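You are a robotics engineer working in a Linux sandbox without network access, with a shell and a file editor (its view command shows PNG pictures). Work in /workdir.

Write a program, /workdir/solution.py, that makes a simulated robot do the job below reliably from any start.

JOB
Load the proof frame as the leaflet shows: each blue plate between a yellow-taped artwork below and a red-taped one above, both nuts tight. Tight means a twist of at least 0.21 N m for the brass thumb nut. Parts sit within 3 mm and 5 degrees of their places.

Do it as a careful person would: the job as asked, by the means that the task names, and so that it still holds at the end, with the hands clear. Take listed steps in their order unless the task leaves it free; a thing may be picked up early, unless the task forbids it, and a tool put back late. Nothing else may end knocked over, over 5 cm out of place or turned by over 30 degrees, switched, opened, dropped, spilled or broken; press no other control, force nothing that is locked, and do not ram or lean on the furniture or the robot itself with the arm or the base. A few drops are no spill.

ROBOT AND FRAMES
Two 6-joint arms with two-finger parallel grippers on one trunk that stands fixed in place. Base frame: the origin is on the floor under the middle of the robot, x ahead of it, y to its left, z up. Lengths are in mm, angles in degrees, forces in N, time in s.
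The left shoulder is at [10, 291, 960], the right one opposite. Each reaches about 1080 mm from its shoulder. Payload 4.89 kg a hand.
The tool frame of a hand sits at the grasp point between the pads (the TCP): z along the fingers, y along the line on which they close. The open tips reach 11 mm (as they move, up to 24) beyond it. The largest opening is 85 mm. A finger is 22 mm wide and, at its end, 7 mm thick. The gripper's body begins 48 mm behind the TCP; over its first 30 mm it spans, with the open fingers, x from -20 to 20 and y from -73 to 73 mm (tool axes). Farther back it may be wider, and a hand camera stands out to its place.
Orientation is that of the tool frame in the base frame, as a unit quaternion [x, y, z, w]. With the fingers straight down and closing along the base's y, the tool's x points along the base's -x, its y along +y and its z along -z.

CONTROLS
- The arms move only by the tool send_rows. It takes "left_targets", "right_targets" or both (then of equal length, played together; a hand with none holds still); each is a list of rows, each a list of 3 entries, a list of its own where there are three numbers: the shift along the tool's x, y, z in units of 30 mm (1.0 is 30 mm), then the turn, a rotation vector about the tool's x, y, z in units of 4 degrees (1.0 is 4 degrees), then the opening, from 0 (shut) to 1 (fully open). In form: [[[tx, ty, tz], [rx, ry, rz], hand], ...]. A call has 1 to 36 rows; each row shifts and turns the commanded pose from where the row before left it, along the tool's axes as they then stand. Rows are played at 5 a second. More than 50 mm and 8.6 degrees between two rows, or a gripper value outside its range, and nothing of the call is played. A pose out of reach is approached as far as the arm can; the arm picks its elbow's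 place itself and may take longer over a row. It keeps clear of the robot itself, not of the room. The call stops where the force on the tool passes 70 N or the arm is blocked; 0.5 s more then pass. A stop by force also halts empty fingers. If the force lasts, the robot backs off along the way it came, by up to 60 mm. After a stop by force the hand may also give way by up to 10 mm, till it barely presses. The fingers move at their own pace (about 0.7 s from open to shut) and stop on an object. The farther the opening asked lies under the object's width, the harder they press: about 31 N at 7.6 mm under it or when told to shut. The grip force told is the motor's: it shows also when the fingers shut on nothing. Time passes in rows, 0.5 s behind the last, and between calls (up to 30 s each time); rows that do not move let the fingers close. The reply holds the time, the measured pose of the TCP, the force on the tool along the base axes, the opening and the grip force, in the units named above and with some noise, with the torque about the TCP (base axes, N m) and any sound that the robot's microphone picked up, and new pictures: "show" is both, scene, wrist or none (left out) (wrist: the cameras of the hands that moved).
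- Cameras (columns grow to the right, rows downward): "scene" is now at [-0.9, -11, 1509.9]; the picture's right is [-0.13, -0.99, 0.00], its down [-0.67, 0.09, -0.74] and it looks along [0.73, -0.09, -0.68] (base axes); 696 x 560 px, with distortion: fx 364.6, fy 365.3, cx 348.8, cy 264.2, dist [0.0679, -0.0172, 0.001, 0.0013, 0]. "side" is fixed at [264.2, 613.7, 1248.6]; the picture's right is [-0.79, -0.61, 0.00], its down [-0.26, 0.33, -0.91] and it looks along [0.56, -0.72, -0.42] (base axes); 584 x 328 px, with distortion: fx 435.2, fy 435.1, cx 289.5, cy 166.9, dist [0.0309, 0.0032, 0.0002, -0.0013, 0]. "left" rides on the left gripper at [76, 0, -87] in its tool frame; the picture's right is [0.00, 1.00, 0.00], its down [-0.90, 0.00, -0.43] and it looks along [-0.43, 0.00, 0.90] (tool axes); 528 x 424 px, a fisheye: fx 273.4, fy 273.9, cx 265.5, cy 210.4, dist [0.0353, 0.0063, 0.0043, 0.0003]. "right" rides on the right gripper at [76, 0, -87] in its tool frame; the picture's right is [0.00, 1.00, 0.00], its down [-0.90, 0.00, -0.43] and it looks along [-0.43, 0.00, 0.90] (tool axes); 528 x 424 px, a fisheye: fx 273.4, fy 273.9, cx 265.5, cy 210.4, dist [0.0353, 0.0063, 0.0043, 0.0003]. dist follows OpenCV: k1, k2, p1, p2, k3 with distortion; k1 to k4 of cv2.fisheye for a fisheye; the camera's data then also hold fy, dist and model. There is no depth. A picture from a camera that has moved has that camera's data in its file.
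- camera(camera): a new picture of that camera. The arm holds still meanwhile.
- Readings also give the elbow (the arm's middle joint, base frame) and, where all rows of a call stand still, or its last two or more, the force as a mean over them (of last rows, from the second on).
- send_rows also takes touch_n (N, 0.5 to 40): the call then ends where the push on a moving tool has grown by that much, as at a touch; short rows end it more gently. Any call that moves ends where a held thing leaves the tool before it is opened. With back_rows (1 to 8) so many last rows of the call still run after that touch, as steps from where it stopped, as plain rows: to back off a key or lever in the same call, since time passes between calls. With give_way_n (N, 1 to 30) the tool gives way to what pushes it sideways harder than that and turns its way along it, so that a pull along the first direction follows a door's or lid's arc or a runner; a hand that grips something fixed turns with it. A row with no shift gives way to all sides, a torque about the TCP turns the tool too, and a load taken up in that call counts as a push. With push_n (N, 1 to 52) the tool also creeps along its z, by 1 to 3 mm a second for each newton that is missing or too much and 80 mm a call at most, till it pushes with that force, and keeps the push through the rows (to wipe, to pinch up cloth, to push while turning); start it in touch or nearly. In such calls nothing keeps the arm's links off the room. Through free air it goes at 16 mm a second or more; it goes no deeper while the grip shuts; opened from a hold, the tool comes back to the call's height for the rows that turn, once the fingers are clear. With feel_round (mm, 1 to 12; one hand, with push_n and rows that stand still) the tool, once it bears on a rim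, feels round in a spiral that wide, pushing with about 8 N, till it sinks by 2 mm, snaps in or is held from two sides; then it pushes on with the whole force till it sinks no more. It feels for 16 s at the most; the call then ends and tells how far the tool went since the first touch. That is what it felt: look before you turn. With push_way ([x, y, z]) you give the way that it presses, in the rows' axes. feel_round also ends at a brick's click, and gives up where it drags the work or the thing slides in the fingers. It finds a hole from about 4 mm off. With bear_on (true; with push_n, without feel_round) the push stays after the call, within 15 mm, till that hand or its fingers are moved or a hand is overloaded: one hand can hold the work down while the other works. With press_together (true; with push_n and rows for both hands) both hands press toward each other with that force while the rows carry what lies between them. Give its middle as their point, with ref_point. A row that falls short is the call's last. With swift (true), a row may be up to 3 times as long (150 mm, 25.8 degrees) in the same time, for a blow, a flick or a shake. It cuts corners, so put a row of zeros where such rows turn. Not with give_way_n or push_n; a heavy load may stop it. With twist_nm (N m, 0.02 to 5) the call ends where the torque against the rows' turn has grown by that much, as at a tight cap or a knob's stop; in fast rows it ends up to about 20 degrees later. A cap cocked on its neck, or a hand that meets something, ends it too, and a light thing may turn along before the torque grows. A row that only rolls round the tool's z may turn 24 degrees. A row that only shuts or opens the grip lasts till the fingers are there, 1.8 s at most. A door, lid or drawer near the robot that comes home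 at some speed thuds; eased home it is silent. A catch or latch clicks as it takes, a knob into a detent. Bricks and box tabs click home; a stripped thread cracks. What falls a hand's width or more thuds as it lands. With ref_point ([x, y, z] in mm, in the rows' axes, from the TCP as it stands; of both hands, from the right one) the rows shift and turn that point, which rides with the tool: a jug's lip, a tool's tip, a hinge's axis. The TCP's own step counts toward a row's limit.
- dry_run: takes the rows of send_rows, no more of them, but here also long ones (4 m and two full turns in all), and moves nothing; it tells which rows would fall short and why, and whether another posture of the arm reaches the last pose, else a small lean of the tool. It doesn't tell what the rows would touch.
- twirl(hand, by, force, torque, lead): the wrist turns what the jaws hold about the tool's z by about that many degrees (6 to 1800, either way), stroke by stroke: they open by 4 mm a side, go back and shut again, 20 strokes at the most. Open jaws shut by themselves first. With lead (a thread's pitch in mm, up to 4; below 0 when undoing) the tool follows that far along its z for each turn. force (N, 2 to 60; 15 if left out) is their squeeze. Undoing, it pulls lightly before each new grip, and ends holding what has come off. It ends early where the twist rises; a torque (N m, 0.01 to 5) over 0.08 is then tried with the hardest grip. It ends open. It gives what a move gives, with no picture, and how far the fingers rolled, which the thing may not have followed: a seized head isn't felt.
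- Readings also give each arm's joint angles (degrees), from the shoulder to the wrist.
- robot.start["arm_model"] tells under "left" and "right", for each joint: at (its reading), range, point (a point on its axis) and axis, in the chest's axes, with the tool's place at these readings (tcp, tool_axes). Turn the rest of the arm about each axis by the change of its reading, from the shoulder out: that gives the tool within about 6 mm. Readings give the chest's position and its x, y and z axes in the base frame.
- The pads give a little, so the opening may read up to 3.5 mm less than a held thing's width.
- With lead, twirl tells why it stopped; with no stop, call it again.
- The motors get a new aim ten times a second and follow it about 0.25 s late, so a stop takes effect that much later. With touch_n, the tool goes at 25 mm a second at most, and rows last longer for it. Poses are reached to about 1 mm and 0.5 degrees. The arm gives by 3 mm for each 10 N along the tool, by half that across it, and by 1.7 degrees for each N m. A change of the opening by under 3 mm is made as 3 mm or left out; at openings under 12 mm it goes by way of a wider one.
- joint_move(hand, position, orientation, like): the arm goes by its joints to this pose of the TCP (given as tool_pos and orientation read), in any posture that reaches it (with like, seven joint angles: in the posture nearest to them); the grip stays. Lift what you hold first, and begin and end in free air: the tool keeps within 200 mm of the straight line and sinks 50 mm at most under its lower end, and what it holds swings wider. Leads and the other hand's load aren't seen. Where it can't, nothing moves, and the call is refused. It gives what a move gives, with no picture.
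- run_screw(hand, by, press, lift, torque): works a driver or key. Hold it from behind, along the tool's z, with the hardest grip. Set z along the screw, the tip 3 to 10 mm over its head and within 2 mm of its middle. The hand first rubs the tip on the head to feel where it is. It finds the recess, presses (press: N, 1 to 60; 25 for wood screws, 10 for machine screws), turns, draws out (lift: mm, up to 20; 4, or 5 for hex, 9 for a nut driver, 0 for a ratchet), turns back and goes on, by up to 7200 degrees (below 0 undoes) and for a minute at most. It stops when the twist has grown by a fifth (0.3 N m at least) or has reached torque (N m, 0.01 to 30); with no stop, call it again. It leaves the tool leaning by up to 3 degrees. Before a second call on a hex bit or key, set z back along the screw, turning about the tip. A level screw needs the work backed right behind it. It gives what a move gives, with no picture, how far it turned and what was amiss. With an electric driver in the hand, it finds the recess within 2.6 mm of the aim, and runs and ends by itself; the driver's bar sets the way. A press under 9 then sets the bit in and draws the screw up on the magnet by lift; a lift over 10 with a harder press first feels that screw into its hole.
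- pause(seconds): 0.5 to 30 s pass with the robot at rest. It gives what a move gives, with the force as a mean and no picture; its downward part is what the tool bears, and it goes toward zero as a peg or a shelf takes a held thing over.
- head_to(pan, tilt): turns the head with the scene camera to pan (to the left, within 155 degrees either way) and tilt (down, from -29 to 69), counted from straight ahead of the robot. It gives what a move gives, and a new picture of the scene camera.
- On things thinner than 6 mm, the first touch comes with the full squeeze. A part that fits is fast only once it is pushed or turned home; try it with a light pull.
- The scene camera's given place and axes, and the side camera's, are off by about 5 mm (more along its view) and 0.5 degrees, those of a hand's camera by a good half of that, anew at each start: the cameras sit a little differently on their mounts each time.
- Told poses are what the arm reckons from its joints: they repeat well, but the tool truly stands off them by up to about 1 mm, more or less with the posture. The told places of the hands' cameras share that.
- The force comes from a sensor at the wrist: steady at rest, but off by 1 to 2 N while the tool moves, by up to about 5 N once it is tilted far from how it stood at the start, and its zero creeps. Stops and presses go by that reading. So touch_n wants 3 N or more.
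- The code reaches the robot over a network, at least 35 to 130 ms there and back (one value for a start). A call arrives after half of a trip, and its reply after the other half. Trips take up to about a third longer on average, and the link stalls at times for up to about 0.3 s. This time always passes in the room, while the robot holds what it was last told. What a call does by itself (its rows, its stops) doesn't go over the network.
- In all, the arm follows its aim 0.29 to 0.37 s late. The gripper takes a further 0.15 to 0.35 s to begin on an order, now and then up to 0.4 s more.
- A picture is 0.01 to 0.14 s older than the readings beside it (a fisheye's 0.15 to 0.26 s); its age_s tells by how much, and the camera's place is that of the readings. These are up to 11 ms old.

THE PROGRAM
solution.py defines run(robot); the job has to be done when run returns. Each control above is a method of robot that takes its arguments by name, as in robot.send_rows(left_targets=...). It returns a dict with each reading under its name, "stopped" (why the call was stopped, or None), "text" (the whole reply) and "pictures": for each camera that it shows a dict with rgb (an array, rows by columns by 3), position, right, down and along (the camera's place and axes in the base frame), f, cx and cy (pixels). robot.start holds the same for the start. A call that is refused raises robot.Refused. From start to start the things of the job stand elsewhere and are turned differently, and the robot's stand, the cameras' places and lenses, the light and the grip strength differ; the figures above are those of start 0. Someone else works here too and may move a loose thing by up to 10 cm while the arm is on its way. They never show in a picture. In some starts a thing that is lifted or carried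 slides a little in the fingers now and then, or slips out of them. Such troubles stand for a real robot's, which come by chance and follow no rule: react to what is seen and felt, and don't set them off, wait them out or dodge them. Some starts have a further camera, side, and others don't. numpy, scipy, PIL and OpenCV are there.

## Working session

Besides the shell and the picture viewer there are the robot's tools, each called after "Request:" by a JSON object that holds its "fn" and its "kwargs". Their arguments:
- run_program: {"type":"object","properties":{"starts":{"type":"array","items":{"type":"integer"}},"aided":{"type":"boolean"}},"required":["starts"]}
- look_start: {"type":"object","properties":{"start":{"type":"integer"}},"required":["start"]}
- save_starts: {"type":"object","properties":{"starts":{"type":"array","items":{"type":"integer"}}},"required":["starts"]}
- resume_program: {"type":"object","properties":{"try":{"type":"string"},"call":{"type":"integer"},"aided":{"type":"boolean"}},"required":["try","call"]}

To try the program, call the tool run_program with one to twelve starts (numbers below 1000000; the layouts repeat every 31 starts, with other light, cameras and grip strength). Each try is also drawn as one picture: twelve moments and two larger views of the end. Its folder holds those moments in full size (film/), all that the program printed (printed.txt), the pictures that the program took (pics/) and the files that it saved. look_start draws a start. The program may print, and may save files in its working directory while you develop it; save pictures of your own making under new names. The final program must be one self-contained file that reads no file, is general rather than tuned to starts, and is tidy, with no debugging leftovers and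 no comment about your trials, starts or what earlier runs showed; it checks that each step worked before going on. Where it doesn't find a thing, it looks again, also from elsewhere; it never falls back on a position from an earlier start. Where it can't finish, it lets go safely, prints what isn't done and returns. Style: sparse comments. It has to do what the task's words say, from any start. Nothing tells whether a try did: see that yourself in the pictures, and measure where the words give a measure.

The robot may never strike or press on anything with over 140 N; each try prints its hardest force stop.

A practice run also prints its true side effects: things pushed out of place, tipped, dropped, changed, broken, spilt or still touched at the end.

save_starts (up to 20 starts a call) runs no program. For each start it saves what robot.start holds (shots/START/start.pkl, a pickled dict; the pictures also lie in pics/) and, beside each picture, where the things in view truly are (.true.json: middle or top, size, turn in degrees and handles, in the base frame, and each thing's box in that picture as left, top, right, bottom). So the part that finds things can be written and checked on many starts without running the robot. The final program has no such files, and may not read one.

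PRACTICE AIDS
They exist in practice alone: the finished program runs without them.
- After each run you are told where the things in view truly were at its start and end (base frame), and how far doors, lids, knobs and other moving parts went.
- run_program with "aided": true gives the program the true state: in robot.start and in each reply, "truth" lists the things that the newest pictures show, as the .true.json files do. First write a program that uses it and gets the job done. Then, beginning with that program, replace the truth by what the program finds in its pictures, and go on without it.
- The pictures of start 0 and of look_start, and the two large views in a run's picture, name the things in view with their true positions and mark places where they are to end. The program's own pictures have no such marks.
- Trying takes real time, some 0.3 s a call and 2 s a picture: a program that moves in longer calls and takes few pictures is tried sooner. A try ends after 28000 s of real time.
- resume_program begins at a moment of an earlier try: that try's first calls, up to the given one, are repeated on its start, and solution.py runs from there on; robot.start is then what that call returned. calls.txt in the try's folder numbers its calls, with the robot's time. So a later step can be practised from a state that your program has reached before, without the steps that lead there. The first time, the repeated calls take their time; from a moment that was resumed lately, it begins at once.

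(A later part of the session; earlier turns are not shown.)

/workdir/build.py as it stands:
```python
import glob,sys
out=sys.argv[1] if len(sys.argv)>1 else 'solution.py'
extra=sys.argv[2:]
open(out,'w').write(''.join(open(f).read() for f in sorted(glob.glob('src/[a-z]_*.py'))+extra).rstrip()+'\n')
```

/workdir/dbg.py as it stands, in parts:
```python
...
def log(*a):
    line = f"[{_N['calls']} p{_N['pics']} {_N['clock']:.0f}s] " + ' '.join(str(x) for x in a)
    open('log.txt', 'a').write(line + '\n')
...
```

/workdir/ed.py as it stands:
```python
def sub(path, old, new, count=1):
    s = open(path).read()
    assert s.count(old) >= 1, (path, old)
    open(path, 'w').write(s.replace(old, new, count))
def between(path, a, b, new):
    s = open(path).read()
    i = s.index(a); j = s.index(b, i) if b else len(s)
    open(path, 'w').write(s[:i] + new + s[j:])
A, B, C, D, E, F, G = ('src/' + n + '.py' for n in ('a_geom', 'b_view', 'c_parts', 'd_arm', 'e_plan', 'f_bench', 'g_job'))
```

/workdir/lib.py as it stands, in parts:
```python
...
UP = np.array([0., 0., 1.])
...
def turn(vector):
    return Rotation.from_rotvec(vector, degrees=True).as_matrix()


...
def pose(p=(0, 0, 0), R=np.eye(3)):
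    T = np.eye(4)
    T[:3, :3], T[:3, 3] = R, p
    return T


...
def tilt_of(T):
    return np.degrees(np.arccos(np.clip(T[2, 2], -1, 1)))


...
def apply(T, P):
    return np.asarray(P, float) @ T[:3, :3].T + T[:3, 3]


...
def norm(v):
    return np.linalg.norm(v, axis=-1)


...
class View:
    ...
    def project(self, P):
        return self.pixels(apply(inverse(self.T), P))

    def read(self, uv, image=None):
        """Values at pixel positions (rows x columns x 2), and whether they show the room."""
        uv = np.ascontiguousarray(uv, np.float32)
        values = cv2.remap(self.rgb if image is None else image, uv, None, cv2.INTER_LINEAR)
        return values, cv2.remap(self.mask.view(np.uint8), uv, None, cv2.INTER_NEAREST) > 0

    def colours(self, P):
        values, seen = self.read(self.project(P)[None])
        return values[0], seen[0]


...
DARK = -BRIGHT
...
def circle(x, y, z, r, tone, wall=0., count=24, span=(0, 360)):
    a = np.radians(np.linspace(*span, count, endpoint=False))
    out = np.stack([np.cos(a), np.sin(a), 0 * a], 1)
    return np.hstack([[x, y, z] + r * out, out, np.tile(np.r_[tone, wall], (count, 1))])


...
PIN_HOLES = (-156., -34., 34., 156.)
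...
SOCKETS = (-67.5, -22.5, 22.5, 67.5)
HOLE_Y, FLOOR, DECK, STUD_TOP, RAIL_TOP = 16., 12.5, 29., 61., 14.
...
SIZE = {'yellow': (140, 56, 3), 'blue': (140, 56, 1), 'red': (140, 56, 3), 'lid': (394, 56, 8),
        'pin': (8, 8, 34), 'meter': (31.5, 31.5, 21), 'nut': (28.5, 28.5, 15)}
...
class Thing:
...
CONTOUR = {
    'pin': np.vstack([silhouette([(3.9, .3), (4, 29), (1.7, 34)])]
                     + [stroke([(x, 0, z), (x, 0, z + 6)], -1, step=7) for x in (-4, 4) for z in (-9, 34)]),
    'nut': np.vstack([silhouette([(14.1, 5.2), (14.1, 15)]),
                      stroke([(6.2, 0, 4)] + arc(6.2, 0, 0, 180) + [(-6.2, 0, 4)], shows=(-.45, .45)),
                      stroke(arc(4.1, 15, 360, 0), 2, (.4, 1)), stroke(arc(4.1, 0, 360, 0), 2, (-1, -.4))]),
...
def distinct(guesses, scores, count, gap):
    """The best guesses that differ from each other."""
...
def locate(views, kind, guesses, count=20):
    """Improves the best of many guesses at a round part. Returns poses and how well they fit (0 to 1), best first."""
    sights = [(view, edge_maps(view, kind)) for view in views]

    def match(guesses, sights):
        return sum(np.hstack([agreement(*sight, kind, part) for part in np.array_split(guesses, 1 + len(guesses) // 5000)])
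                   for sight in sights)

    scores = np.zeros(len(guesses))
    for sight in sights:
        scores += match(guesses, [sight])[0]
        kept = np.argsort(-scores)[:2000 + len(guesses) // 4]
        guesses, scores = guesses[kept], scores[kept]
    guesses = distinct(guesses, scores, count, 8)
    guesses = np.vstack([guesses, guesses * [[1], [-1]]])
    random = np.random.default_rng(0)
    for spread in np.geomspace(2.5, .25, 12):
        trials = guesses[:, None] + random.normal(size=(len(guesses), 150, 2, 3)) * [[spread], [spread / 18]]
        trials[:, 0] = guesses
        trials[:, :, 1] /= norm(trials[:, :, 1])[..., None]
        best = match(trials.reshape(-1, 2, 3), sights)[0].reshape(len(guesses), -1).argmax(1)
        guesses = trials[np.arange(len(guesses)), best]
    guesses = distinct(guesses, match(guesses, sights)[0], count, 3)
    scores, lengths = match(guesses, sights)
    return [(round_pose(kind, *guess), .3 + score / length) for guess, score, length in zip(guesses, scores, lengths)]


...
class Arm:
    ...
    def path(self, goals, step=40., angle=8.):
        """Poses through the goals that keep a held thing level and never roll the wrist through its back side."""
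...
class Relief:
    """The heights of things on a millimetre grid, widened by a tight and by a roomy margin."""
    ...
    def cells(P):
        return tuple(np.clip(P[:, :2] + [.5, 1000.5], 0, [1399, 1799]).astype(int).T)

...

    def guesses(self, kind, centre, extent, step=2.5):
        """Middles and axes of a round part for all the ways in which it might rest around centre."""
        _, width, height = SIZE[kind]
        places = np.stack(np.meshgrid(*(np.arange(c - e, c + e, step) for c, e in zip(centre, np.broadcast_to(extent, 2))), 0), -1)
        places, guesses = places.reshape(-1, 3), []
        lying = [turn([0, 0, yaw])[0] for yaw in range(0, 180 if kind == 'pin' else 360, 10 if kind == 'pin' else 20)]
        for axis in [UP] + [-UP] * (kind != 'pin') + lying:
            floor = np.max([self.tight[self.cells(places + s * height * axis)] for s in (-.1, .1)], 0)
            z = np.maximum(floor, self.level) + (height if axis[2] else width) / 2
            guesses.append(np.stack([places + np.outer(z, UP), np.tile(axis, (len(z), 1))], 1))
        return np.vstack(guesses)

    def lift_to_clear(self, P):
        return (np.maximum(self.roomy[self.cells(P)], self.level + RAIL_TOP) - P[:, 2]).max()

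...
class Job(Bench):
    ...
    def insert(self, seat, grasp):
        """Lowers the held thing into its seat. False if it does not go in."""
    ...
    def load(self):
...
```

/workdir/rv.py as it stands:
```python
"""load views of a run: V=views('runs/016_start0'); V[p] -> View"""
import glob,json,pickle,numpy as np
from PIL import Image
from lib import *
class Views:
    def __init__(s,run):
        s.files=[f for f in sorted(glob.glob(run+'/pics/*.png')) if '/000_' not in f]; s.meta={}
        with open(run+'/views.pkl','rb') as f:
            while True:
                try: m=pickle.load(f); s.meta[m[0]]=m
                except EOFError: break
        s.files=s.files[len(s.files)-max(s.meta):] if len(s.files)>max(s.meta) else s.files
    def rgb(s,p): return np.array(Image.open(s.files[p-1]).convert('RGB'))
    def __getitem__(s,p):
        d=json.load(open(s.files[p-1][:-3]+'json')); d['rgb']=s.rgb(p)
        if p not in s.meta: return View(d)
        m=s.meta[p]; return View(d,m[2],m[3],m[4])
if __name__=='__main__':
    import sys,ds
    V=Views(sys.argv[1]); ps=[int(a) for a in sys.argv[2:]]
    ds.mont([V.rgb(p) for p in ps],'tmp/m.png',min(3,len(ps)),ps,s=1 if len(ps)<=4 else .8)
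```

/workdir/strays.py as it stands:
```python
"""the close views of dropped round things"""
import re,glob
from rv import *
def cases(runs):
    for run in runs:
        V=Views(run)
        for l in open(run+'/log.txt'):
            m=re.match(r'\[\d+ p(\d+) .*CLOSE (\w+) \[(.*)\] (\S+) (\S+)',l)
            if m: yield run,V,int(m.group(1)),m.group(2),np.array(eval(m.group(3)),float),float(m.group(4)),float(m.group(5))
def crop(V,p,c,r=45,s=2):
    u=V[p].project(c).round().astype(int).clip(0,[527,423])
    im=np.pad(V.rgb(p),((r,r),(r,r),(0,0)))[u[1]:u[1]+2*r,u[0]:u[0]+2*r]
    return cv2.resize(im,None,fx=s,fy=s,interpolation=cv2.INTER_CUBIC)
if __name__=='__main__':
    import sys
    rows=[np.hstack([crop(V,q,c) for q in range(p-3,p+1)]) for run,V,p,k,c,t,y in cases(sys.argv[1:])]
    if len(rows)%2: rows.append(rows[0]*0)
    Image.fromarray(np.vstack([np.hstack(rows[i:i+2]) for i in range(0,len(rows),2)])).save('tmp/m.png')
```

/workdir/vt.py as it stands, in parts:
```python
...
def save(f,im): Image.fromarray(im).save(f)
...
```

View /workdir/tmp/m.png

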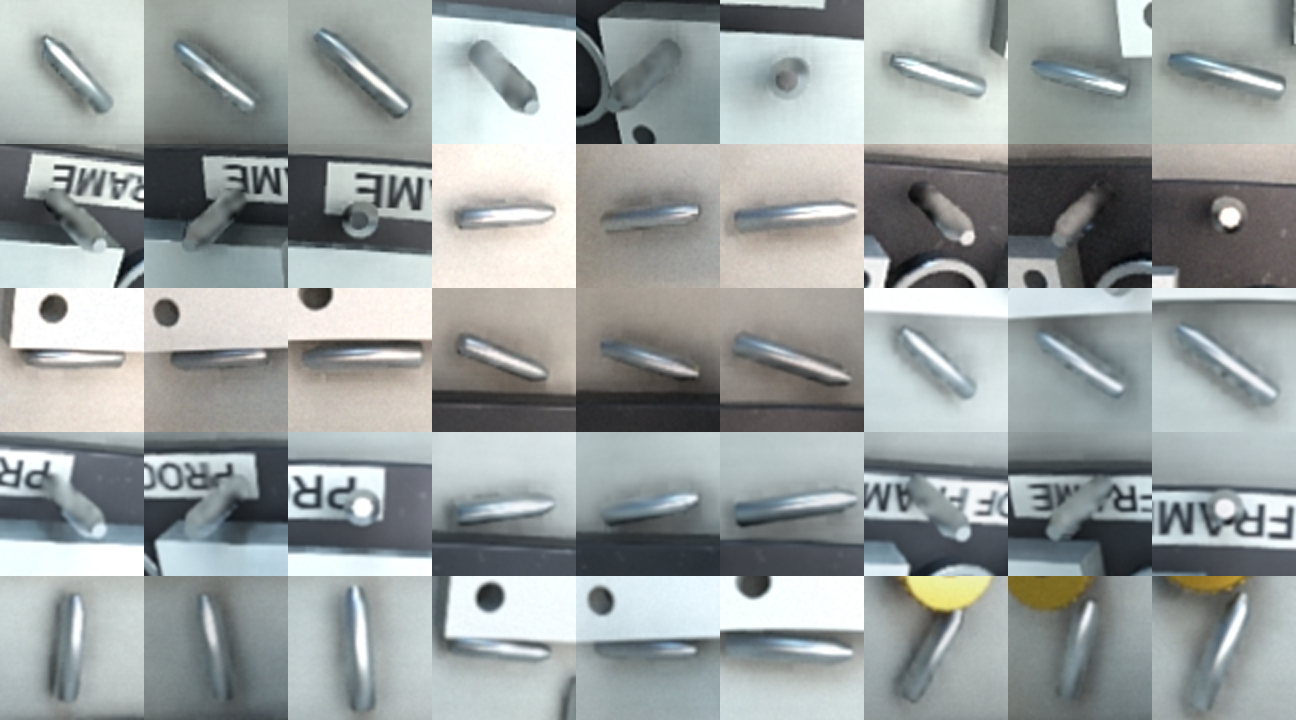

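```bash
cd /workdir && python - <<'E'
from ed import *
CR='src/c_round.py'
sub(CR,"""        trials = guesses[:, None] + random.normal(size=(len(guesses), 150, 2, 3)) * [[spread], [spread / 18]]
        trials[:, 0] = guesses
""","""        steps = random.normal(size=(len(guesses), 150, 2, 3)) * [[spread], [spread / 18]]
        if kind == 'pin':
            # A pin's faint edges tell too little of its height, so it stays on what it rests on.
            steps[:, :, 0, 2], steps[:, :, 1] = 0, steps[:, :, 1, :1] * np.cross(UP, guesses[:, None, 1])
        trials = guesses[:, None] + steps
        trials[:, 0] = guesses
""")
sub(CR,"guesses = np.vstack([guesses, guesses * [[1], [-1]]])","guesses = np.vstack([guesses, guesses[np.abs(guesses[:, 1, 2]) < .9] * [[1], [-1]]])")
between(E,"    def guesses(","    def lift_to_clear",'''    def guesses(self, kind, places):
        """Middles and axes of a round part for all the ways in which it might rest at these places."""
        _, width, height = SIZE[kind]

        def floor(offset):
            return np.maximum(self.tight[self.cells(places + offset)], self.level)

        def guess(z, axis):
            return np.stack([np.c_[places[:, :2], z], np.broadcast_to(axis, places.shape)], 1)

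        guesses = [guess(floor(0) + height / 2, axis) for axis in [UP] + [-UP] * (kind != 'pin')]
        for yaw in range(0, 180, 10):
            axis = turn([0, 0, yaw])[0]
            low, high = (floor(s * height * axis) for s in (-.45, .45))
            pitch = np.arcsin(np.clip((high - low) / height, -1, 1))
            leaning = np.outer(np.cos(pitch), axis) + np.outer(np.sin(pitch), UP)
            guesses += [guess(floor(0) + width / 2, axis), guess((low + high + width) / 2, leaning)[np.abs(pitch) > .1]]
        return np.vstack(guesses)

''')
E
python build.py lib.py
cat > t_stray.py <<'E'
import sys,time,pickle
from strays import *
def state(run):
    k=run.split('start')[1]; src='runs/022_start9' if k=='9' else 'runs/024_start'+k
    st=pickle.load(open(src+'/states.pkl','rb')); return st
def relief(st): return Relief([Thing('base',st['base'])]+[Thing(*t) for t in st['fixtures']],st['base'][2,3])
def desc(kind,T): return f"{apply(T,(0,0,SIZE[kind][2]/2)).round(1)} t{tilt_of(T):.0f} h{np.degrees(np.arctan2(T[1,2],T[0,2])):.0f}"
def grid(c,e,step): return np.stack(np.meshgrid(*(np.arange(a-b,a+b,step) for a,b in zip(c,np.broadcast_to(e,2))),0),-1).reshape(-1,3)
def draw(V,p,kind,T,c,r=45,s=2):
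    im=crop(V,p,c,r,s).copy(); u0=V[p].project(c).round().astype(int).clip(0,[527,423])
    for z,col in ((0,(255,0,0)),(SIZE[kind][2],(0,255,0))):
        u=(V[p].project(apply(T,(0,0,z)))-u0+r+.5)*s; cv2.circle(im,tuple(u.round().astype(int)),2,col,-1)
    return im
if __name__=='__main__':
    rows=[]
    for run,V,p,kind,c,t,y in cases(sorted(glob.glob('runs/029*')+glob.glob('runs/03[0-2]*'))):
        if kind!='pin': continue
        st=state(run); R=relief(st); t0=time.time()
        views=[V[q] for q in (p-2,p-1,p)]
        f=locate(views,kind,R.guesses(kind,grid(c[:2]+(3.3,-4.1),14,2)))
        T,s=f[0]; m=apply(T,(0,0,SIZE[kind][2]/2))
        other=[(a,b) for a,b in f[1:] if a[:3,2]@T[:3,2]<0][:1]
        print(run[5:8],kind,c,t,'->',desc(kind,T),'err',(m-c).round(1),f'{s:.2f}','| flipped',[f'{b:.2f}' for a,b in other],f'{time.time()-t0:.1f}s')
        rows.append(draw(V,p,kind,T,c) if t else draw(V,p-1,kind,T,c))
    while len(rows)%8: rows.append(rows[0]*0)
    Image.fromarray(np.vstack([np.hstack(rows[i:i+8]) for i in range(0,len(rows),8)])).save('tmp/m.png')
E
python t_stray.py
```

```text
029 pin [ 752. -187.  744.] 90.0 -> [ 751.7 -187.2  744.8] t90 h-132 err [-0.3 -0.2  0.8] 0.71 | flipped ['0.61'] 0.7s
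029 pin [ 810. -229.  786.] 0.0 -> [ 810.5 -229.6  786.8] t0 h0 err [ 0.5 -0.6  0.8] 0.72 | flipped ['0.46'] 0.6s
029 pin [ 721. -239.  744.] 90.0 -> [ 721.4 -239.2  744.8] t90 h-106 err [ 0.4 -0.2  0.8] 0.66 | flipped ['0.59'] 0.7s
029 pin [ 786. -321.  770.] 0.0 -> [ 776.  -313.4  757.8] t90 h90 err [-10.    7.6 -12.2] 0.48 | flipped ['0.42'] 0.7s
030 pin [ 689. -229.  744.] 90.0 -> [ 688.9 -227.8  742.7] t90 h96 err [-0.1  1.2 -1.3] 0.64 | flipped ['0.63'] 0.7s
030 pin [ 771. -126.  770.] 0.0 -> [ 770.2 -124.5  768.7] t0 h0 err [-0.8  1.5 -1.3] 0.57 | flipped ['0.39'] 0.7s
030 pin [718. -95. 744.] 90.0 -> [715.9 -97.6 748.7] t111 h-88 err [-2.1 -2.6  4.7] 0.54 | flipped ['0.53'] 0.7s
030 pin [757.  58. 744.] 90.0 -> [757.1  57.7 742.7] t90 h72 err [ 0.1 -0.3 -1.3] 0.62 | flipped ['0.57'] 0.7s
031 pin [730. -86. 744.] 90.0 -> [732.2 -89.2 744.3] t90 h-127 err [ 2.2 -3.2  0.3] 0.59 | flipped ['0.59'] 0.7s
031 pin [785. -91. 770.] 0.0 -> [ 777.9 -101.3  757.3] t90 h-86 err [ -7.1 -10.3 -12.7] 0.48 | flipped ['0.46'] 0.7s
031 pin [765. -40. 744.] 90.0 -> [762.7 -37.8 744.3] t90 h99 err [-2.3  2.2  0.3] 0.51 | flipped ['0.50'] 0.7s
031 pin [ 776. -161.  770.] 0.0 -> [ 774.9 -172.5  744.3] t90 h91 err [ -1.1 -11.5 -25.7] 0.51 | flipped ['0.48'] 0.7s
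032 pin [744. -65. 744.] 90.0 -> [743.4 -65.7 744.2] t90 h-177 err [-0.6 -0.7  0.2] 0.59 | flipped ['0.56'] 0.7s
032 pin [718. -98. 744.] 90.0 -> [718.9 -99.  744.2] t90 h93 err [ 0.9 -1.   0.2] 0.53 | flipped ['0.50'] 0.8s
032 pin [ 749. -199.  744.] 90.0 -> [ 748.4 -202.8  744.2] t90 h159 err [-0.6 -3.8  0.2] 0.53 | flipped ['0.53'] 0.7s
032 pin [ 843. -312.  786.] 0.0 -> [ 843.5 -312.9  786.2] t0 h0 err [ 0.5 -0.9  0.2] 0.62 | flipped ['0.37'] 0.7s
```

View /workdir/tmp/m.png

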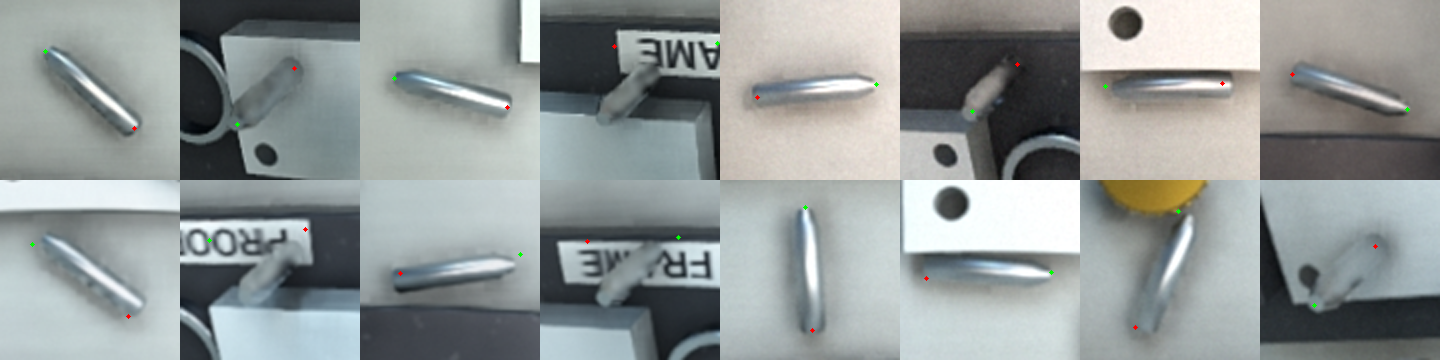

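```bash
cd /workdir && cat > tmp/t4.py <<'E'
import sys; sys.path.insert(0,'.')
from t_stray import *
def changes(before, after, level):
    P = np.c_[after.T[:2, 3] + np.mgrid[0:201:50, -150:151:50].reshape(2, -1).T, np.full(35, level)]
    H = cv2.findHomography(before.project(P), after.project(P))[0]
    a, b = (np.log(cv2.GaussianBlur(rgb, (0, 0), .7) + .15) for rgb in (cv2.warpPerspective(before.rgb, H, before.mask.shape[::-1]), after.rgb))
    b -= cv2.medianBlur(np.clip((b - a) * 200 + 128, 0, 255).astype(np.uint8), 21) / np.float32(200) - .64
    k = cv2.getStructuringElement(cv2.MORPH_CROSS,(3,3))
    excess = np.maximum(b - cv2.dilate(a, k), cv2.erode(a, k) - b).mean(2)
    return np.clip(excess / .1, 0, 1) * after.mask
def region(view, image, kind, guesses):
    _, width, height = SIZE[kind]
    middles, axes = guesses[:, 0], guesses[:, 1]
    side = np.cross(axes, middles - view.T[:3, 3]); side /= norm(side)[:, None]
    def mean(spots):
        P = middles[:, None] + np.array(spots) @ np.stack([axes, side], 1)
        out=[]
        for part in np.array_split(P, 1+len(P)//30000):
            v, seen = view.read(view.project(part), image); out.append((v * seen).mean(1))
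        return np.hstack(out)
    inside = [(s, t) for s in np.linspace(-15, 15, 9) for t in (-2.7, 0, 2.7)]
    ring = [(s, t) for s in np.linspace(-15, 15, 5) for t in (-6.5, 6.5)] + [(s, t) for s in (-21, 21) for t in (-2, 2)]
    return mean(inside) - mean(ring)
rows=[]
for run in sorted(glob.glob('runs/029*')+glob.glob('runs/03[0-2]*')):
    V=Views(run); S=Views('runs/024_start'+run.split('start')[1]); n=max(V.meta); row=[]; st=state(run); R=relief(st); sights=[]
    for p in range(n-3,n+1):
        q=min((q for q in S.meta if q<18 and S.meta[q][1]==V.meta[p][1]),key=lambda q:norm(S.meta[q][2][:3,3]-V.meta[p][2][:3,3]))
        ref=S[q]; ref.T=ref.tool@V.meta[p][3]; v=V[p]
        sights.append((v,changes(ref,v,R.level)))
        if p in (n-3,n-1): row+=[V.rgb(p)[:300,60:470],(np.dstack([sights[-1][1]]*3)*255).astype(np.uint8)[:300,60:470]]
    rows.append(np.hstack(row)); t0=time.time()
    places=grid(st['base'][:2,3]-(50,0),(160,300),2); places[:,2]=R.level+8
    hot=sum(v.read(v.project(places.reshape(300,160,3)),cv2.dilate(cv2.blur(c,(5,5)),np.ones((15,15))))[0].ravel() for v,c in sights)>1.5
    G=R.guesses('pin',places[hot]); sc=sum(region(v,c,'pin',G) for v,c in sights)/4
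    print(run,len(G),round(time.time()-t0,1)); tr=[(c,t) for _,_,p,k,c,t,y in cases([run])]
    for g in distinct(G,sc,9,30):
        s=sc[(G==g).all((1,2))][0]; c,t=min(tr,key=lambda x:norm(x[0]-g[0]))
        print('   ',g[0].round(),g[1].round(2),f'{s:.2f}', (f'err {(g[0]-c).round(1)} t{t}' if norm(g[0]-c)<20 else ''))
Image.fromarray(np.vstack(rows)).save('tmp/m.png')
E
python tmp/t4.py
```

```text
runs/029_start11 203637 2.8
    [ 811. -229.  787.] [0. 0. 1.] 0.64 err [1.1 0.1 0.8] t0.0
    [ 753. -191.  745.] [-0.77 -0.64  0.  ] 0.50 err [ 1.1 -3.9  0.8] t90.0
    [ 823. -131.  774.] [ 0.98 -0.17  0.  ] 0.49 err [  0.1 -12.9  -4.2] t8.0
    [ 659. -413.  745.] [ 0. -1.  0.] 0.45 
    [ 725. -241.  745.] [-0.34 -0.94  0.  ] 0.44 err [ 4.1 -1.9  0.8] t90.0
    [ 825. -109.  777.] [-0.97 -0.17 -0.18] 0.43 err [ 2.1  9.1 -1.2] t8.0
    [ 703. -333.  745.] [ 0. -1.  0.] 0.43 
    [ 785. -323.  771.] [0. 0. 1.] 0.42 err [-0.9 -1.9  0.8] t0.0
    [ 673. -279.  745.] [ 0. -1.  0.] 0.42 
runs/030_start1 364665 5.2
    [ 765. -339.  743.] [1. 0. 0.] 0.46 err [  0.5  -2.6 -12.3] t90.0
    [ 691. -247.  756.] [0. 0. 1.] 0.42 
    [ 691. -231.  743.] [ 0. -1.  0.] 0.42 err [ 1.5 -1.6 -1.3] t90.0
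    [ 783. -279.  764.] [-0.44 -0.76 -0.47] 0.38 
    [ 685. -279.  743.] [ 0. -1.  0.] 0.35 
    [ 759. -155.  749.] [ 0.   -0.92  0.38] 0.34 
    [ 859. -215.  743.] [ 0. -1.  0.] 0.32 
    [ 715. -359.  743.] [ 0.17 -0.98  0.  ] 0.32 
    [ 825. -273.  775.] [-0.34 -0.92  0.18] 0.31 
runs/031_start8 178378 2.1
    [767. -43. 744.] [ 0. -1.  0.] 0.58 err [ 2.4 -3.4  0.3] t90.0
    [ 671. -169.  744.] [ 0. -1.  0.] 0.47 
    [785. -91. 770.] [0. 0. 1.] 0.46 err [ 0.4 -0.4  0.3] t0.0
    [737. -85. 744.] [-0.5  -0.87  0.  ] 0.46 err [7.4 0.6 0.3] t90.0
    [ 697. -291.  744.] [ 0.17 -0.98  0.  ] 0.43 
    [ 711. -301.  744.] [-0.98 -0.17  0.  ] 0.42 
    [739.  -7. 744.] [1. 0. 0.] 0.41 err [  1.4 -14.4  -5.7] t0.0
    [ 685. -179.  744.] [1. 0. 0.] 0.38 
    [725.   3. 744.] [ 0.17 -0.98  0.  ] 0.38 err [-12.6  -4.4  -5.7] t0.0
runs/032_start10 184950 2.7
    [745. -68. 744.] [-0.98 -0.17  0.  ] 0.56 err [ 0.8 -2.8  0.2] t90.0
    [ 843. -312.  786.] [0. 0. 1.] 0.49 err [-0.2  0.2  0.2] t0.0
    [ 695. -276.  744.] [ 0. -1.  0.] 0.45 
    [809. -36. 773.] [-0.87 -0.5   0.  ] 0.43 err [  5.8 -12.8  -4.8] t8.0
    [ 719. -104.  744.] [ 0. -1.  0.] 0.42 err [ 0.8 -5.8  0.2] t90.0
    [ 719. -120.  757.] [0. 0. 1.] 0.42 
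    [ 735. -142.  744.] [ 0. -1.  0.] 0.41 err [-10.2  -1.8  -5.8] t0.0
    [ 849. -320.  773.] [ 0.64 -0.77  0.  ] 0.40 err [  5.8  -7.8 -12.8] t0.0
    [717. -90. 757.] [0. 0. 1.] 0.39 err [-1.2  8.2 13.2] t90.0
```

View /workdir/tmp/m.png

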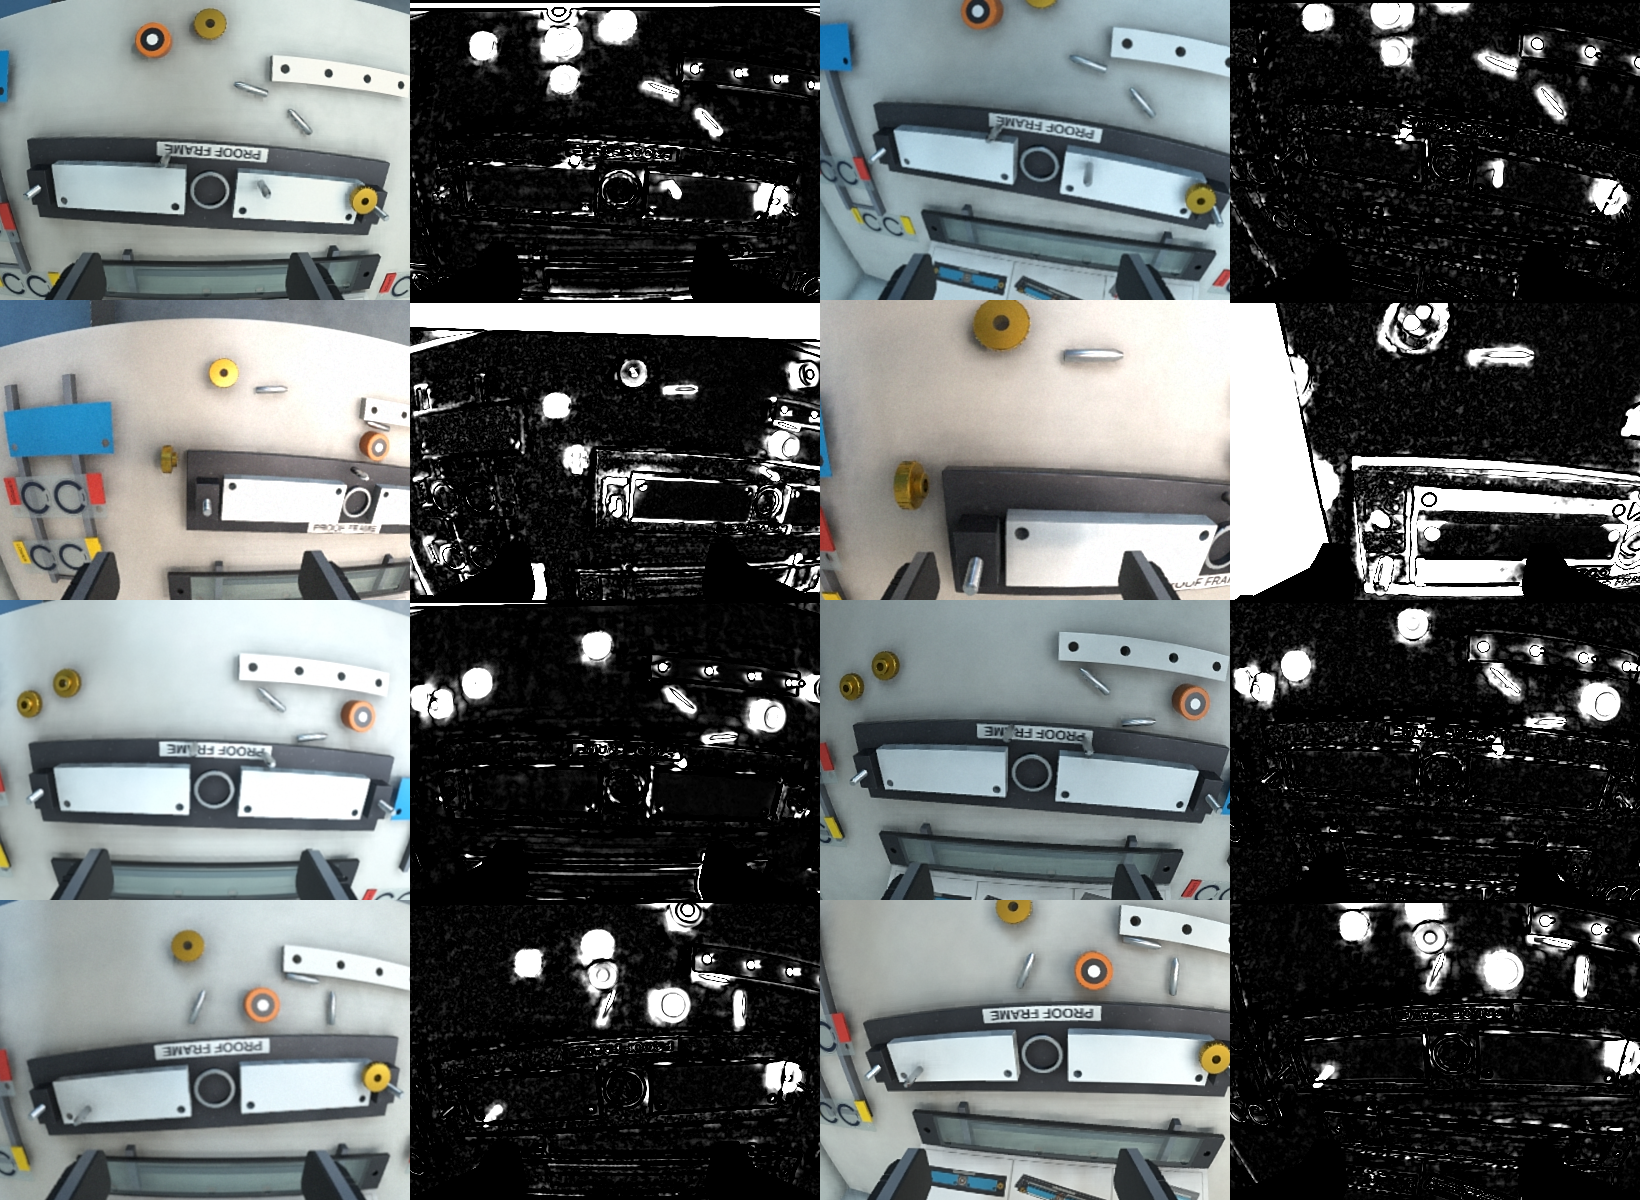

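```bash
cd /workdir && cat > tmp/t5.py <<'E'
import sys; sys.path.insert(0,'.')
from t_stray import *
def hole(view,T):
    spots=np.vstack([circle(0,0,0,r,DARK,count=n)[:,:3] for r,n in ((0,1),(1.4,6),(2.8,12))])
    (a,s),(b,s2)=view.colours(apply(T,spots)),view.colours(apply(T,circle(0,0,0,6.8,DARK)[:,:3]))
    return (np.percentile(a.mean(1),75)/np.percentile(b.mean(1),75)) if s.all() else np.nan
for run in sorted(glob.glob('runs/024*')):
    V=Views(run); st=state(run); H=[T for k,T in st['fixtures'] if k=='holder'][0]; B=st['base']
    print(run)
    ps=[p for p in V.meta if 16<p<33][::1]
    for p in [2,7]+ps[:14]:
        v=V[p]
        print('  ',p,V.meta[p][5] or '-',np.round([hole(v,H@pose((x,0,12))) for x in SOCKETS],2),np.round([hole(v,B@pose((x,HOLE_Y,DECK))) for x in PIN_HOLES],2)) if run[-2:] in('10','t5','t1') else 0
E
python tmp/t5.py
```

```text
runs/024_start1
   2 - [0.8  0.83 0.85 0.87] [0.68 0.84 0.92 0.98]
   7 - [0.81 0.76 0.78 0.73] [0.44 0.37 0.35 0.49]
   17 - [0.78 0.67  nan 0.7 ] [ nan  nan 0.49  nan]
   18 meter [ nan  nan  nan 0.68] [nan nan nan nan]
   19 meter [0.66 0.64  nan  nan] [ nan 0.22  nan  nan]
   20 - [0.68 0.65  nan  nan] [ nan 0.28 0.34 0.62]
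   21 - [0.79 0.74 0.79 0.74] [0.49  nan  nan  nan]
   22 pin [0.37 0.72 0.73 0.67] [0.44  nan  nan 0.69]
   23 pin [nan nan nan nan] [0.44 0.32  nan  nan]
   24 - [0.37 0.71 0.79 0.78] [0.66  nan  nan  nan]
   25 pin [0.36 0.36 0.75 0.75] [0.66  nan  nan  nan]
   26 pin [0.29 0.27 0.66 0.62] [0.85 0.27  nan  nan]
   27 - [0.31 0.37 0.72 0.74] [0.73 0.64  nan  nan]
   28 pin [0.37 0.34 0.34 0.74] [0.65 0.64  nan  nan]
   29 pin [0.42 0.38 0.37  nan] [ nan  nan 0.39 0.32]
   30 - [0.35 0.32 0.37 0.75] [ nan 0.63  nan 0.5 ]
runs/024_start10
   2 - [1.01 1.   1.01 1.01] [1.   0.98 0.95 1.02]
   7 - [0.69 0.7  0.68 0.65] [0.61 0.53 0.54 0.57]
   17 - [0.69  nan 0.69 0.67] [ nan 0.62  nan  nan]
   18 meter [ nan  nan 0.68 0.66] [nan nan nan nan]
   19 meter [0.69 0.74  nan  nan] [ nan 0.43  nan 0.53]
   20 - [0.68 0.73  nan  nan] [ nan 0.44 0.44 0.58]
   21 - [0.75 0.73 0.73 0.68] [ nan  nan  nan 0.76]
   22 pin [0.35 0.74 0.73 0.7 ] [ nan  nan  nan 0.82]
   23 pin [nan nan nan nan] [ nan  nan  nan 0.38]
   24 - [0.39 0.71 0.71 0.71] [ nan  nan  nan 0.69]
   25 pin [0.4  0.36 0.72 0.72] [ nan  nan  nan 0.71]
   26 pin [nan nan nan nan] [ nan 0.36 0.4   nan]
   27 - [0.38 0.39 0.74 0.72] [0.69  nan 0.72 0.76]
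   28 pin [0.39 0.39 0.35 0.73] [0.64  nan 0.69  nan]
   29 pin [0.25 0.29 0.34 0.57] [ nan 0.4  0.77  nan]
   30 - [0.41 0.42 0.41 0.71] [ nan  nan 0.71  nan]
runs/024_start11
runs/024_start5
   2 - [0.94 0.77 0.76 0.72] [0.77 0.88 0.93 0.95]
   7 - [0.69 0.69 0.7  0.65] [0.55 0.48 0.42 0.51]
   17 - [nan nan nan nan] [ nan 0.65  nan  nan]
   18 meter [nan nan nan nan] [ nan 0.76  nan  nan]
   19 meter [0.61 0.63  nan  nan] [0.51 0.96 0.27  nan]
   20 - [0.62 0.63  nan  nan] [0.53 0.32 0.22  nan]
   21 - [0.73 0.74 0.72 0.67] [ nan 0.47  nan 0.61]
   22 pin [0.41 0.74 0.7  0.68] [ nan  nan  nan 0.63]
   23 pin [0.47  nan  nan  nan] [ nan  nan  nan 0.18]
   24 - [0.42 0.71 0.69 0.7 ] [nan nan nan 0.7]
   25 pin [0.38 0.43 0.73 0.69] [ nan  nan  nan 0.72]
   26 pin [0.36  nan  nan  nan] [ nan 0.32 0.35  nan]
   27 - [0.4  0.44 0.72 0.71] [ nan  nan  nan 0.73]
   28 pin [0.46 0.38 0.42 0.71] [ nan  nan  nan 0.73]
   29 pin [0.29 0.29 0.31 0.59] [ nan 0.28 0.81 0.75]
   30 - [0.5  0.43 0.45 0.74] [0.46  nan 0.67  nan]
runs/024_start8
runs/024_start9
```

```bash
cd /workdir && cat > tmp/t5.py <<'E'
import sys; sys.path.insert(0,'.')
from t_stray import *
def hole(view,T):
    spots=np.vstack([circle(0,0,0,r,DARK,count=n)[:,:3] for r,n in ((0,1),(1.4,6),(2.8,12))])
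    (a,s),(b,s2)=view.colours(apply(T,spots)),view.colours(apply(T,circle(0,0,0,6.8,DARK)[:,:3]))
    return np.percentile(a.mean(1),[20,50,75])/np.percentile(b.mean(1),75) if s.all() else np.full(3,np.nan)
R={k:[] for k in ('hfull','hempty','dfull','dempty')}
for run in sorted(glob.glob('runs/024*')):
    V=Views(run); st=state(run); H=[T for k,T in st['fixtures'] if k=='holder'][0]; B=st['base']
    L=open(run+'/log.txt').read().split('\n')
    ps=[int(re.match(r'\[\d+ p(\d+)',l).group(1)) for l in L if 'refit holder' in l]
    done=[int(re.match(r'\[\d+ p(\d+)',l).group(1)) for l in L if 'lies_right pin' in l]
    for p in ps+[7]:
        n=sum(q<p for q in done); r=np.array([hole(V[p],H@pose((x,0,12))) for x in SOCKETS]); r=r[np.isfinite(r[:,0])]
        if len(r)==4:
            r=r[np.argsort(r[:,1])]; R['hempty']+=list(r[:n]); R['hfull']+=list(r[n:])
    for p in range(min(done)-2,max(done)+1):
        if V.meta[p][5]=='pin':
            v=V[p]; d=[norm(apply(B,(x,HOLE_Y,0))[:2]-v.tool[:2,3]) for x in PIN_HOLES]
            if min(d)<40: R['dempty'].append(hole(v,B@pose((PIN_HOLES[np.argmin(d)],HOLE_Y,DECK))))
    p=max(done)+1
for k,v in R.items():
    if v: print(k,len(v),np.nanpercentile(v,[0,10,50,90,100],axis=0).T.round(2).tolist())
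E
python tmp/t5.py
```

```text
hfull 84 [[0.46, 0.55, 0.62, 0.67, 0.72], [0.5, 0.61, 0.68, 0.71, 0.77], [0.56, 0.65, 0.71, 0.75, 0.81]]
hempty 36 [[0.23, 0.26, 0.3, 0.35, 0.37], [0.27, 0.31, 0.35, 0.38, 0.41], [0.31, 0.33, 0.38, 0.43, 0.5]]
dempty 24 [[0.11, 0.14, 0.25, 0.29, 0.32], [0.14, 0.16, 0.3, 0.35, 0.39], [0.15, 0.18, 0.37, 0.41, 0.45]]
```

```bash
cd /workdir && cat > tmp/t6.py <<'E'
import sys; sys.path.insert(0,'.')
from t_stray import *
import lib
base=CONTOUR['pin'].copy()
def maps(signed,soft):
    def f(view,kind):
        image = cv2.GaussianBlur(view.rgb @ np.float32(DARK), (0, 0), .7)
        gx, gy = (cv2.Sobel(image, -1, *d) / 8 for d in ((1, 0), (0, 1)))
        size = np.hypot(gx, gy) + 1e-9
        v, u = np.indices(size.shape, np.float32)
        ridge = np.all([size >= cv2.remap(size, u + s * gx / size, v + s * gy / size, cv2.INTER_LINEAR) for s in (-1, 1)], 0)
        strength = ridge * size ** 2 / (size ** 2 + soft ** 2)
        facing = np.array([(gx * math.sin(a) - gy * math.cos(a)) / size for a in np.arange(16) * np.pi / 8])
        facing = np.maximum(facing, -facing*signed)
        return np.array([(2.5 * cv2.GaussianBlur(strength * f ** 8, (0, 0), 1) - .3) * view.mask for f in facing])
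    return f
C=[c for c in cases(sorted(glob.glob('runs/029*')+glob.glob('runs/03[0-2]*'))) if c[3]=='pin']
data=[(relief(state(run)),[V[q] for q in (p-2,p-1,p)],c,t) for run,V,p,kind,c,t,y in C]
ends=[-132,0,-106,0,96,0,-88,72,-127,0,99,0,-177,93,159,0]
def heavy(w):
    r=base.copy(); r[(r[:,3]>0)&((r[:,2]>29.5)|(np.abs(r[:,1])>.01)),3]*=w; return r
for name,signed,soft,cont in (('abs',1,.015,base),('dark',0,.015,base),('dark.01',0,.01,base),('dark ends2',0,.015,heavy(2.5)),('abs ends2',1,.015,heavy(2.5)),('abs.008 ends',1,.008,heavy(2.5)),('dark.008 ends',0,.008,heavy(2.5))):
    lib.edge_maps=maps(signed,soft); lib.CONTOUR['pin']=cont; out=[]
    for (R,views,c,t),h in zip(data,ends):
        G=R.guesses('pin',grid(c[:2]+(1.3,-1.1),10 if t else 5,2)); G=G[(np.abs(G[:,1,2])>.9)==(t==0)]
        f=lib.locate(views,'pin',G); T,s=f[0]; m=apply(T,(0,0,17)); u=turn([0,0,h])[:,0]; e=m-c
        if t:
            b=[max([b for a,b in f if a[:3,2]@u*k>0]+[0]) for k in (1,-1)]
            out.append(f'{abs(np.cross(u,e)[2]):.1f}{"^" if abs(e[2])>3 else ""}/{100*(b[0]-b[1]):.0f}/{s:.2f}')
        else: out.append(f'[{norm(e[:2]):.1f}/{s:.2f}]')
    print(f'{name:14}',' '.join(out))
E
python tmp/t6.py
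```

```text
abs            0.0/10/0.71 [0.8/0.72] 0.5/7/0.66 [0.4/0.48] 0.2/2/0.64 [1.7/0.57] 1.2/1/0.54 0.2/4/0.61 3.2/-1/0.59 [0.4/0.46] 2.0/1/0.51 [0.6/0.39] 3.1/3/0.59 0.8/2/0.53 3.6/1/0.54 [1.0/0.62]
dark           0.0/9/0.62 [0.8/0.72] 0.5/7/0.64 [1.0/0.25] 0.1/6/0.62 [7.5/0.28] 2.2^/2/0.57 0.2/2/0.59 4.1/2/0.50 [12.3/0.29] 0.6/1/0.51 [3.1/0.23] 0.6/2/0.45 0.8^/1/0.50 4.7/-2/0.48 [0.9/0.43]
dark.01        0.1/9/0.65 [0.7/0.74] 0.5/7/0.67 [1.0/0.25] 0.1/6/0.65 [7.8/0.29] 2.0^/3/0.57 0.1/2/0.61 4.2/2/0.53 [12.3/0.29] 0.6/1/0.54 [4.9/0.24] 0.5/5/0.49 0.8^/1/0.52 4.7/-2/0.50 [0.9/0.44]
dark ends2     0.1/12/0.60 [0.9/0.67] 0.5/10/0.61 [0.7/0.25] 0.1/6/0.59 [3.6/0.21] 2.0^/4/0.48 0.1/1/0.53 3.7/2/0.41 [9.0/0.24] 0.6/1/0.45 [4.9/0.22] 0.6/5/0.42 0.7/0/0.42 4.6/0/0.40 [0.9/0.34]
abs ends2      0.1/9/0.67 [0.9/0.67] 0.5/9/0.62 [0.4/0.44] 0.2/5/0.61 [1.7/0.53] 0.6/1/0.47 0.2/5/0.57 3.0/1/0.52 [0.6/0.46] 0.0^/-1/0.45 [0.6/0.40] 3.0/7/0.56 0.8/4/0.46 2.8/6/0.50 [1.0/0.54]
abs.008 ends   0.1/10/0.71 [0.9/0.70] 0.5/9/0.67 [0.4/0.44] 0.1/4/0.64 [1.7/0.55] 1.3/0/0.49 0.2/5/0.61 0.6/2/0.55 [0.5/0.47] 2.1/1/0.48 [0.6/0.40] 1.4/4/0.59 0.8/5/0.49 2.8/4/0.53 [1.0/0.57]
dark.008 ends  0.1/13/0.63 [0.9/0.69] 0.5/11/0.65 [0.8/0.26] 0.2/7/0.62 [3.5/0.23] 2.2^/3/0.50 0.2/1/0.57 4.2/0/0.44 [9.0/0.26] 0.6/2/0.48 [4.9/0.23] 0.6/5/0.46 0.8/1/0.44 4.4/1/0.44 [0.9/0.35]
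```

```bash
cd /workdir && cat > tmp/t7.py <<'E'
import sys; sys.path.insert(0,'.')
from t_stray import *
C=[c for c in cases(sorted(glob.glob('runs/029*')+glob.glob('runs/03[0-2]*'))) if c[3]=='pin' and c[5]]
ends=[-132,-106,96,-88,72,-127,99,-177,93,159]
S,Tt=np.meshgrid(np.arange(-26,26,.2),np.arange(-11,11,.2)); rows=[]
for (run,V,p,kind,c,t,y),h in zip(C,ends):
    R=relief(state(run)); c=c.copy(); c[2]=R.level+4; row=[]
    for q in (p-2,p-1,p):
        v=V[q]; u=turn([0,0,h])[:,0]; w=np.cross(u,c-v.T[:3,3]); w/=norm(w)
        im=v.read(v.project(c+S[...,None]*u+Tt[...,None]*w))[0]
        im=np.clip(im/np.median(im)*140,0,255).astype(np.uint8); im[[35,75],::6]=(255,0,0); im[::6,[45,215]]=(255,0,0); row.append(im)
    rows.append(np.hstack(row))
Image.fromarray(np.hstack([np.vstack(rows[:5]),np.vstack(rows[5:])])).save('tmp/m.png')
E
python tmp/t7.py
```

```text
(no output)
```

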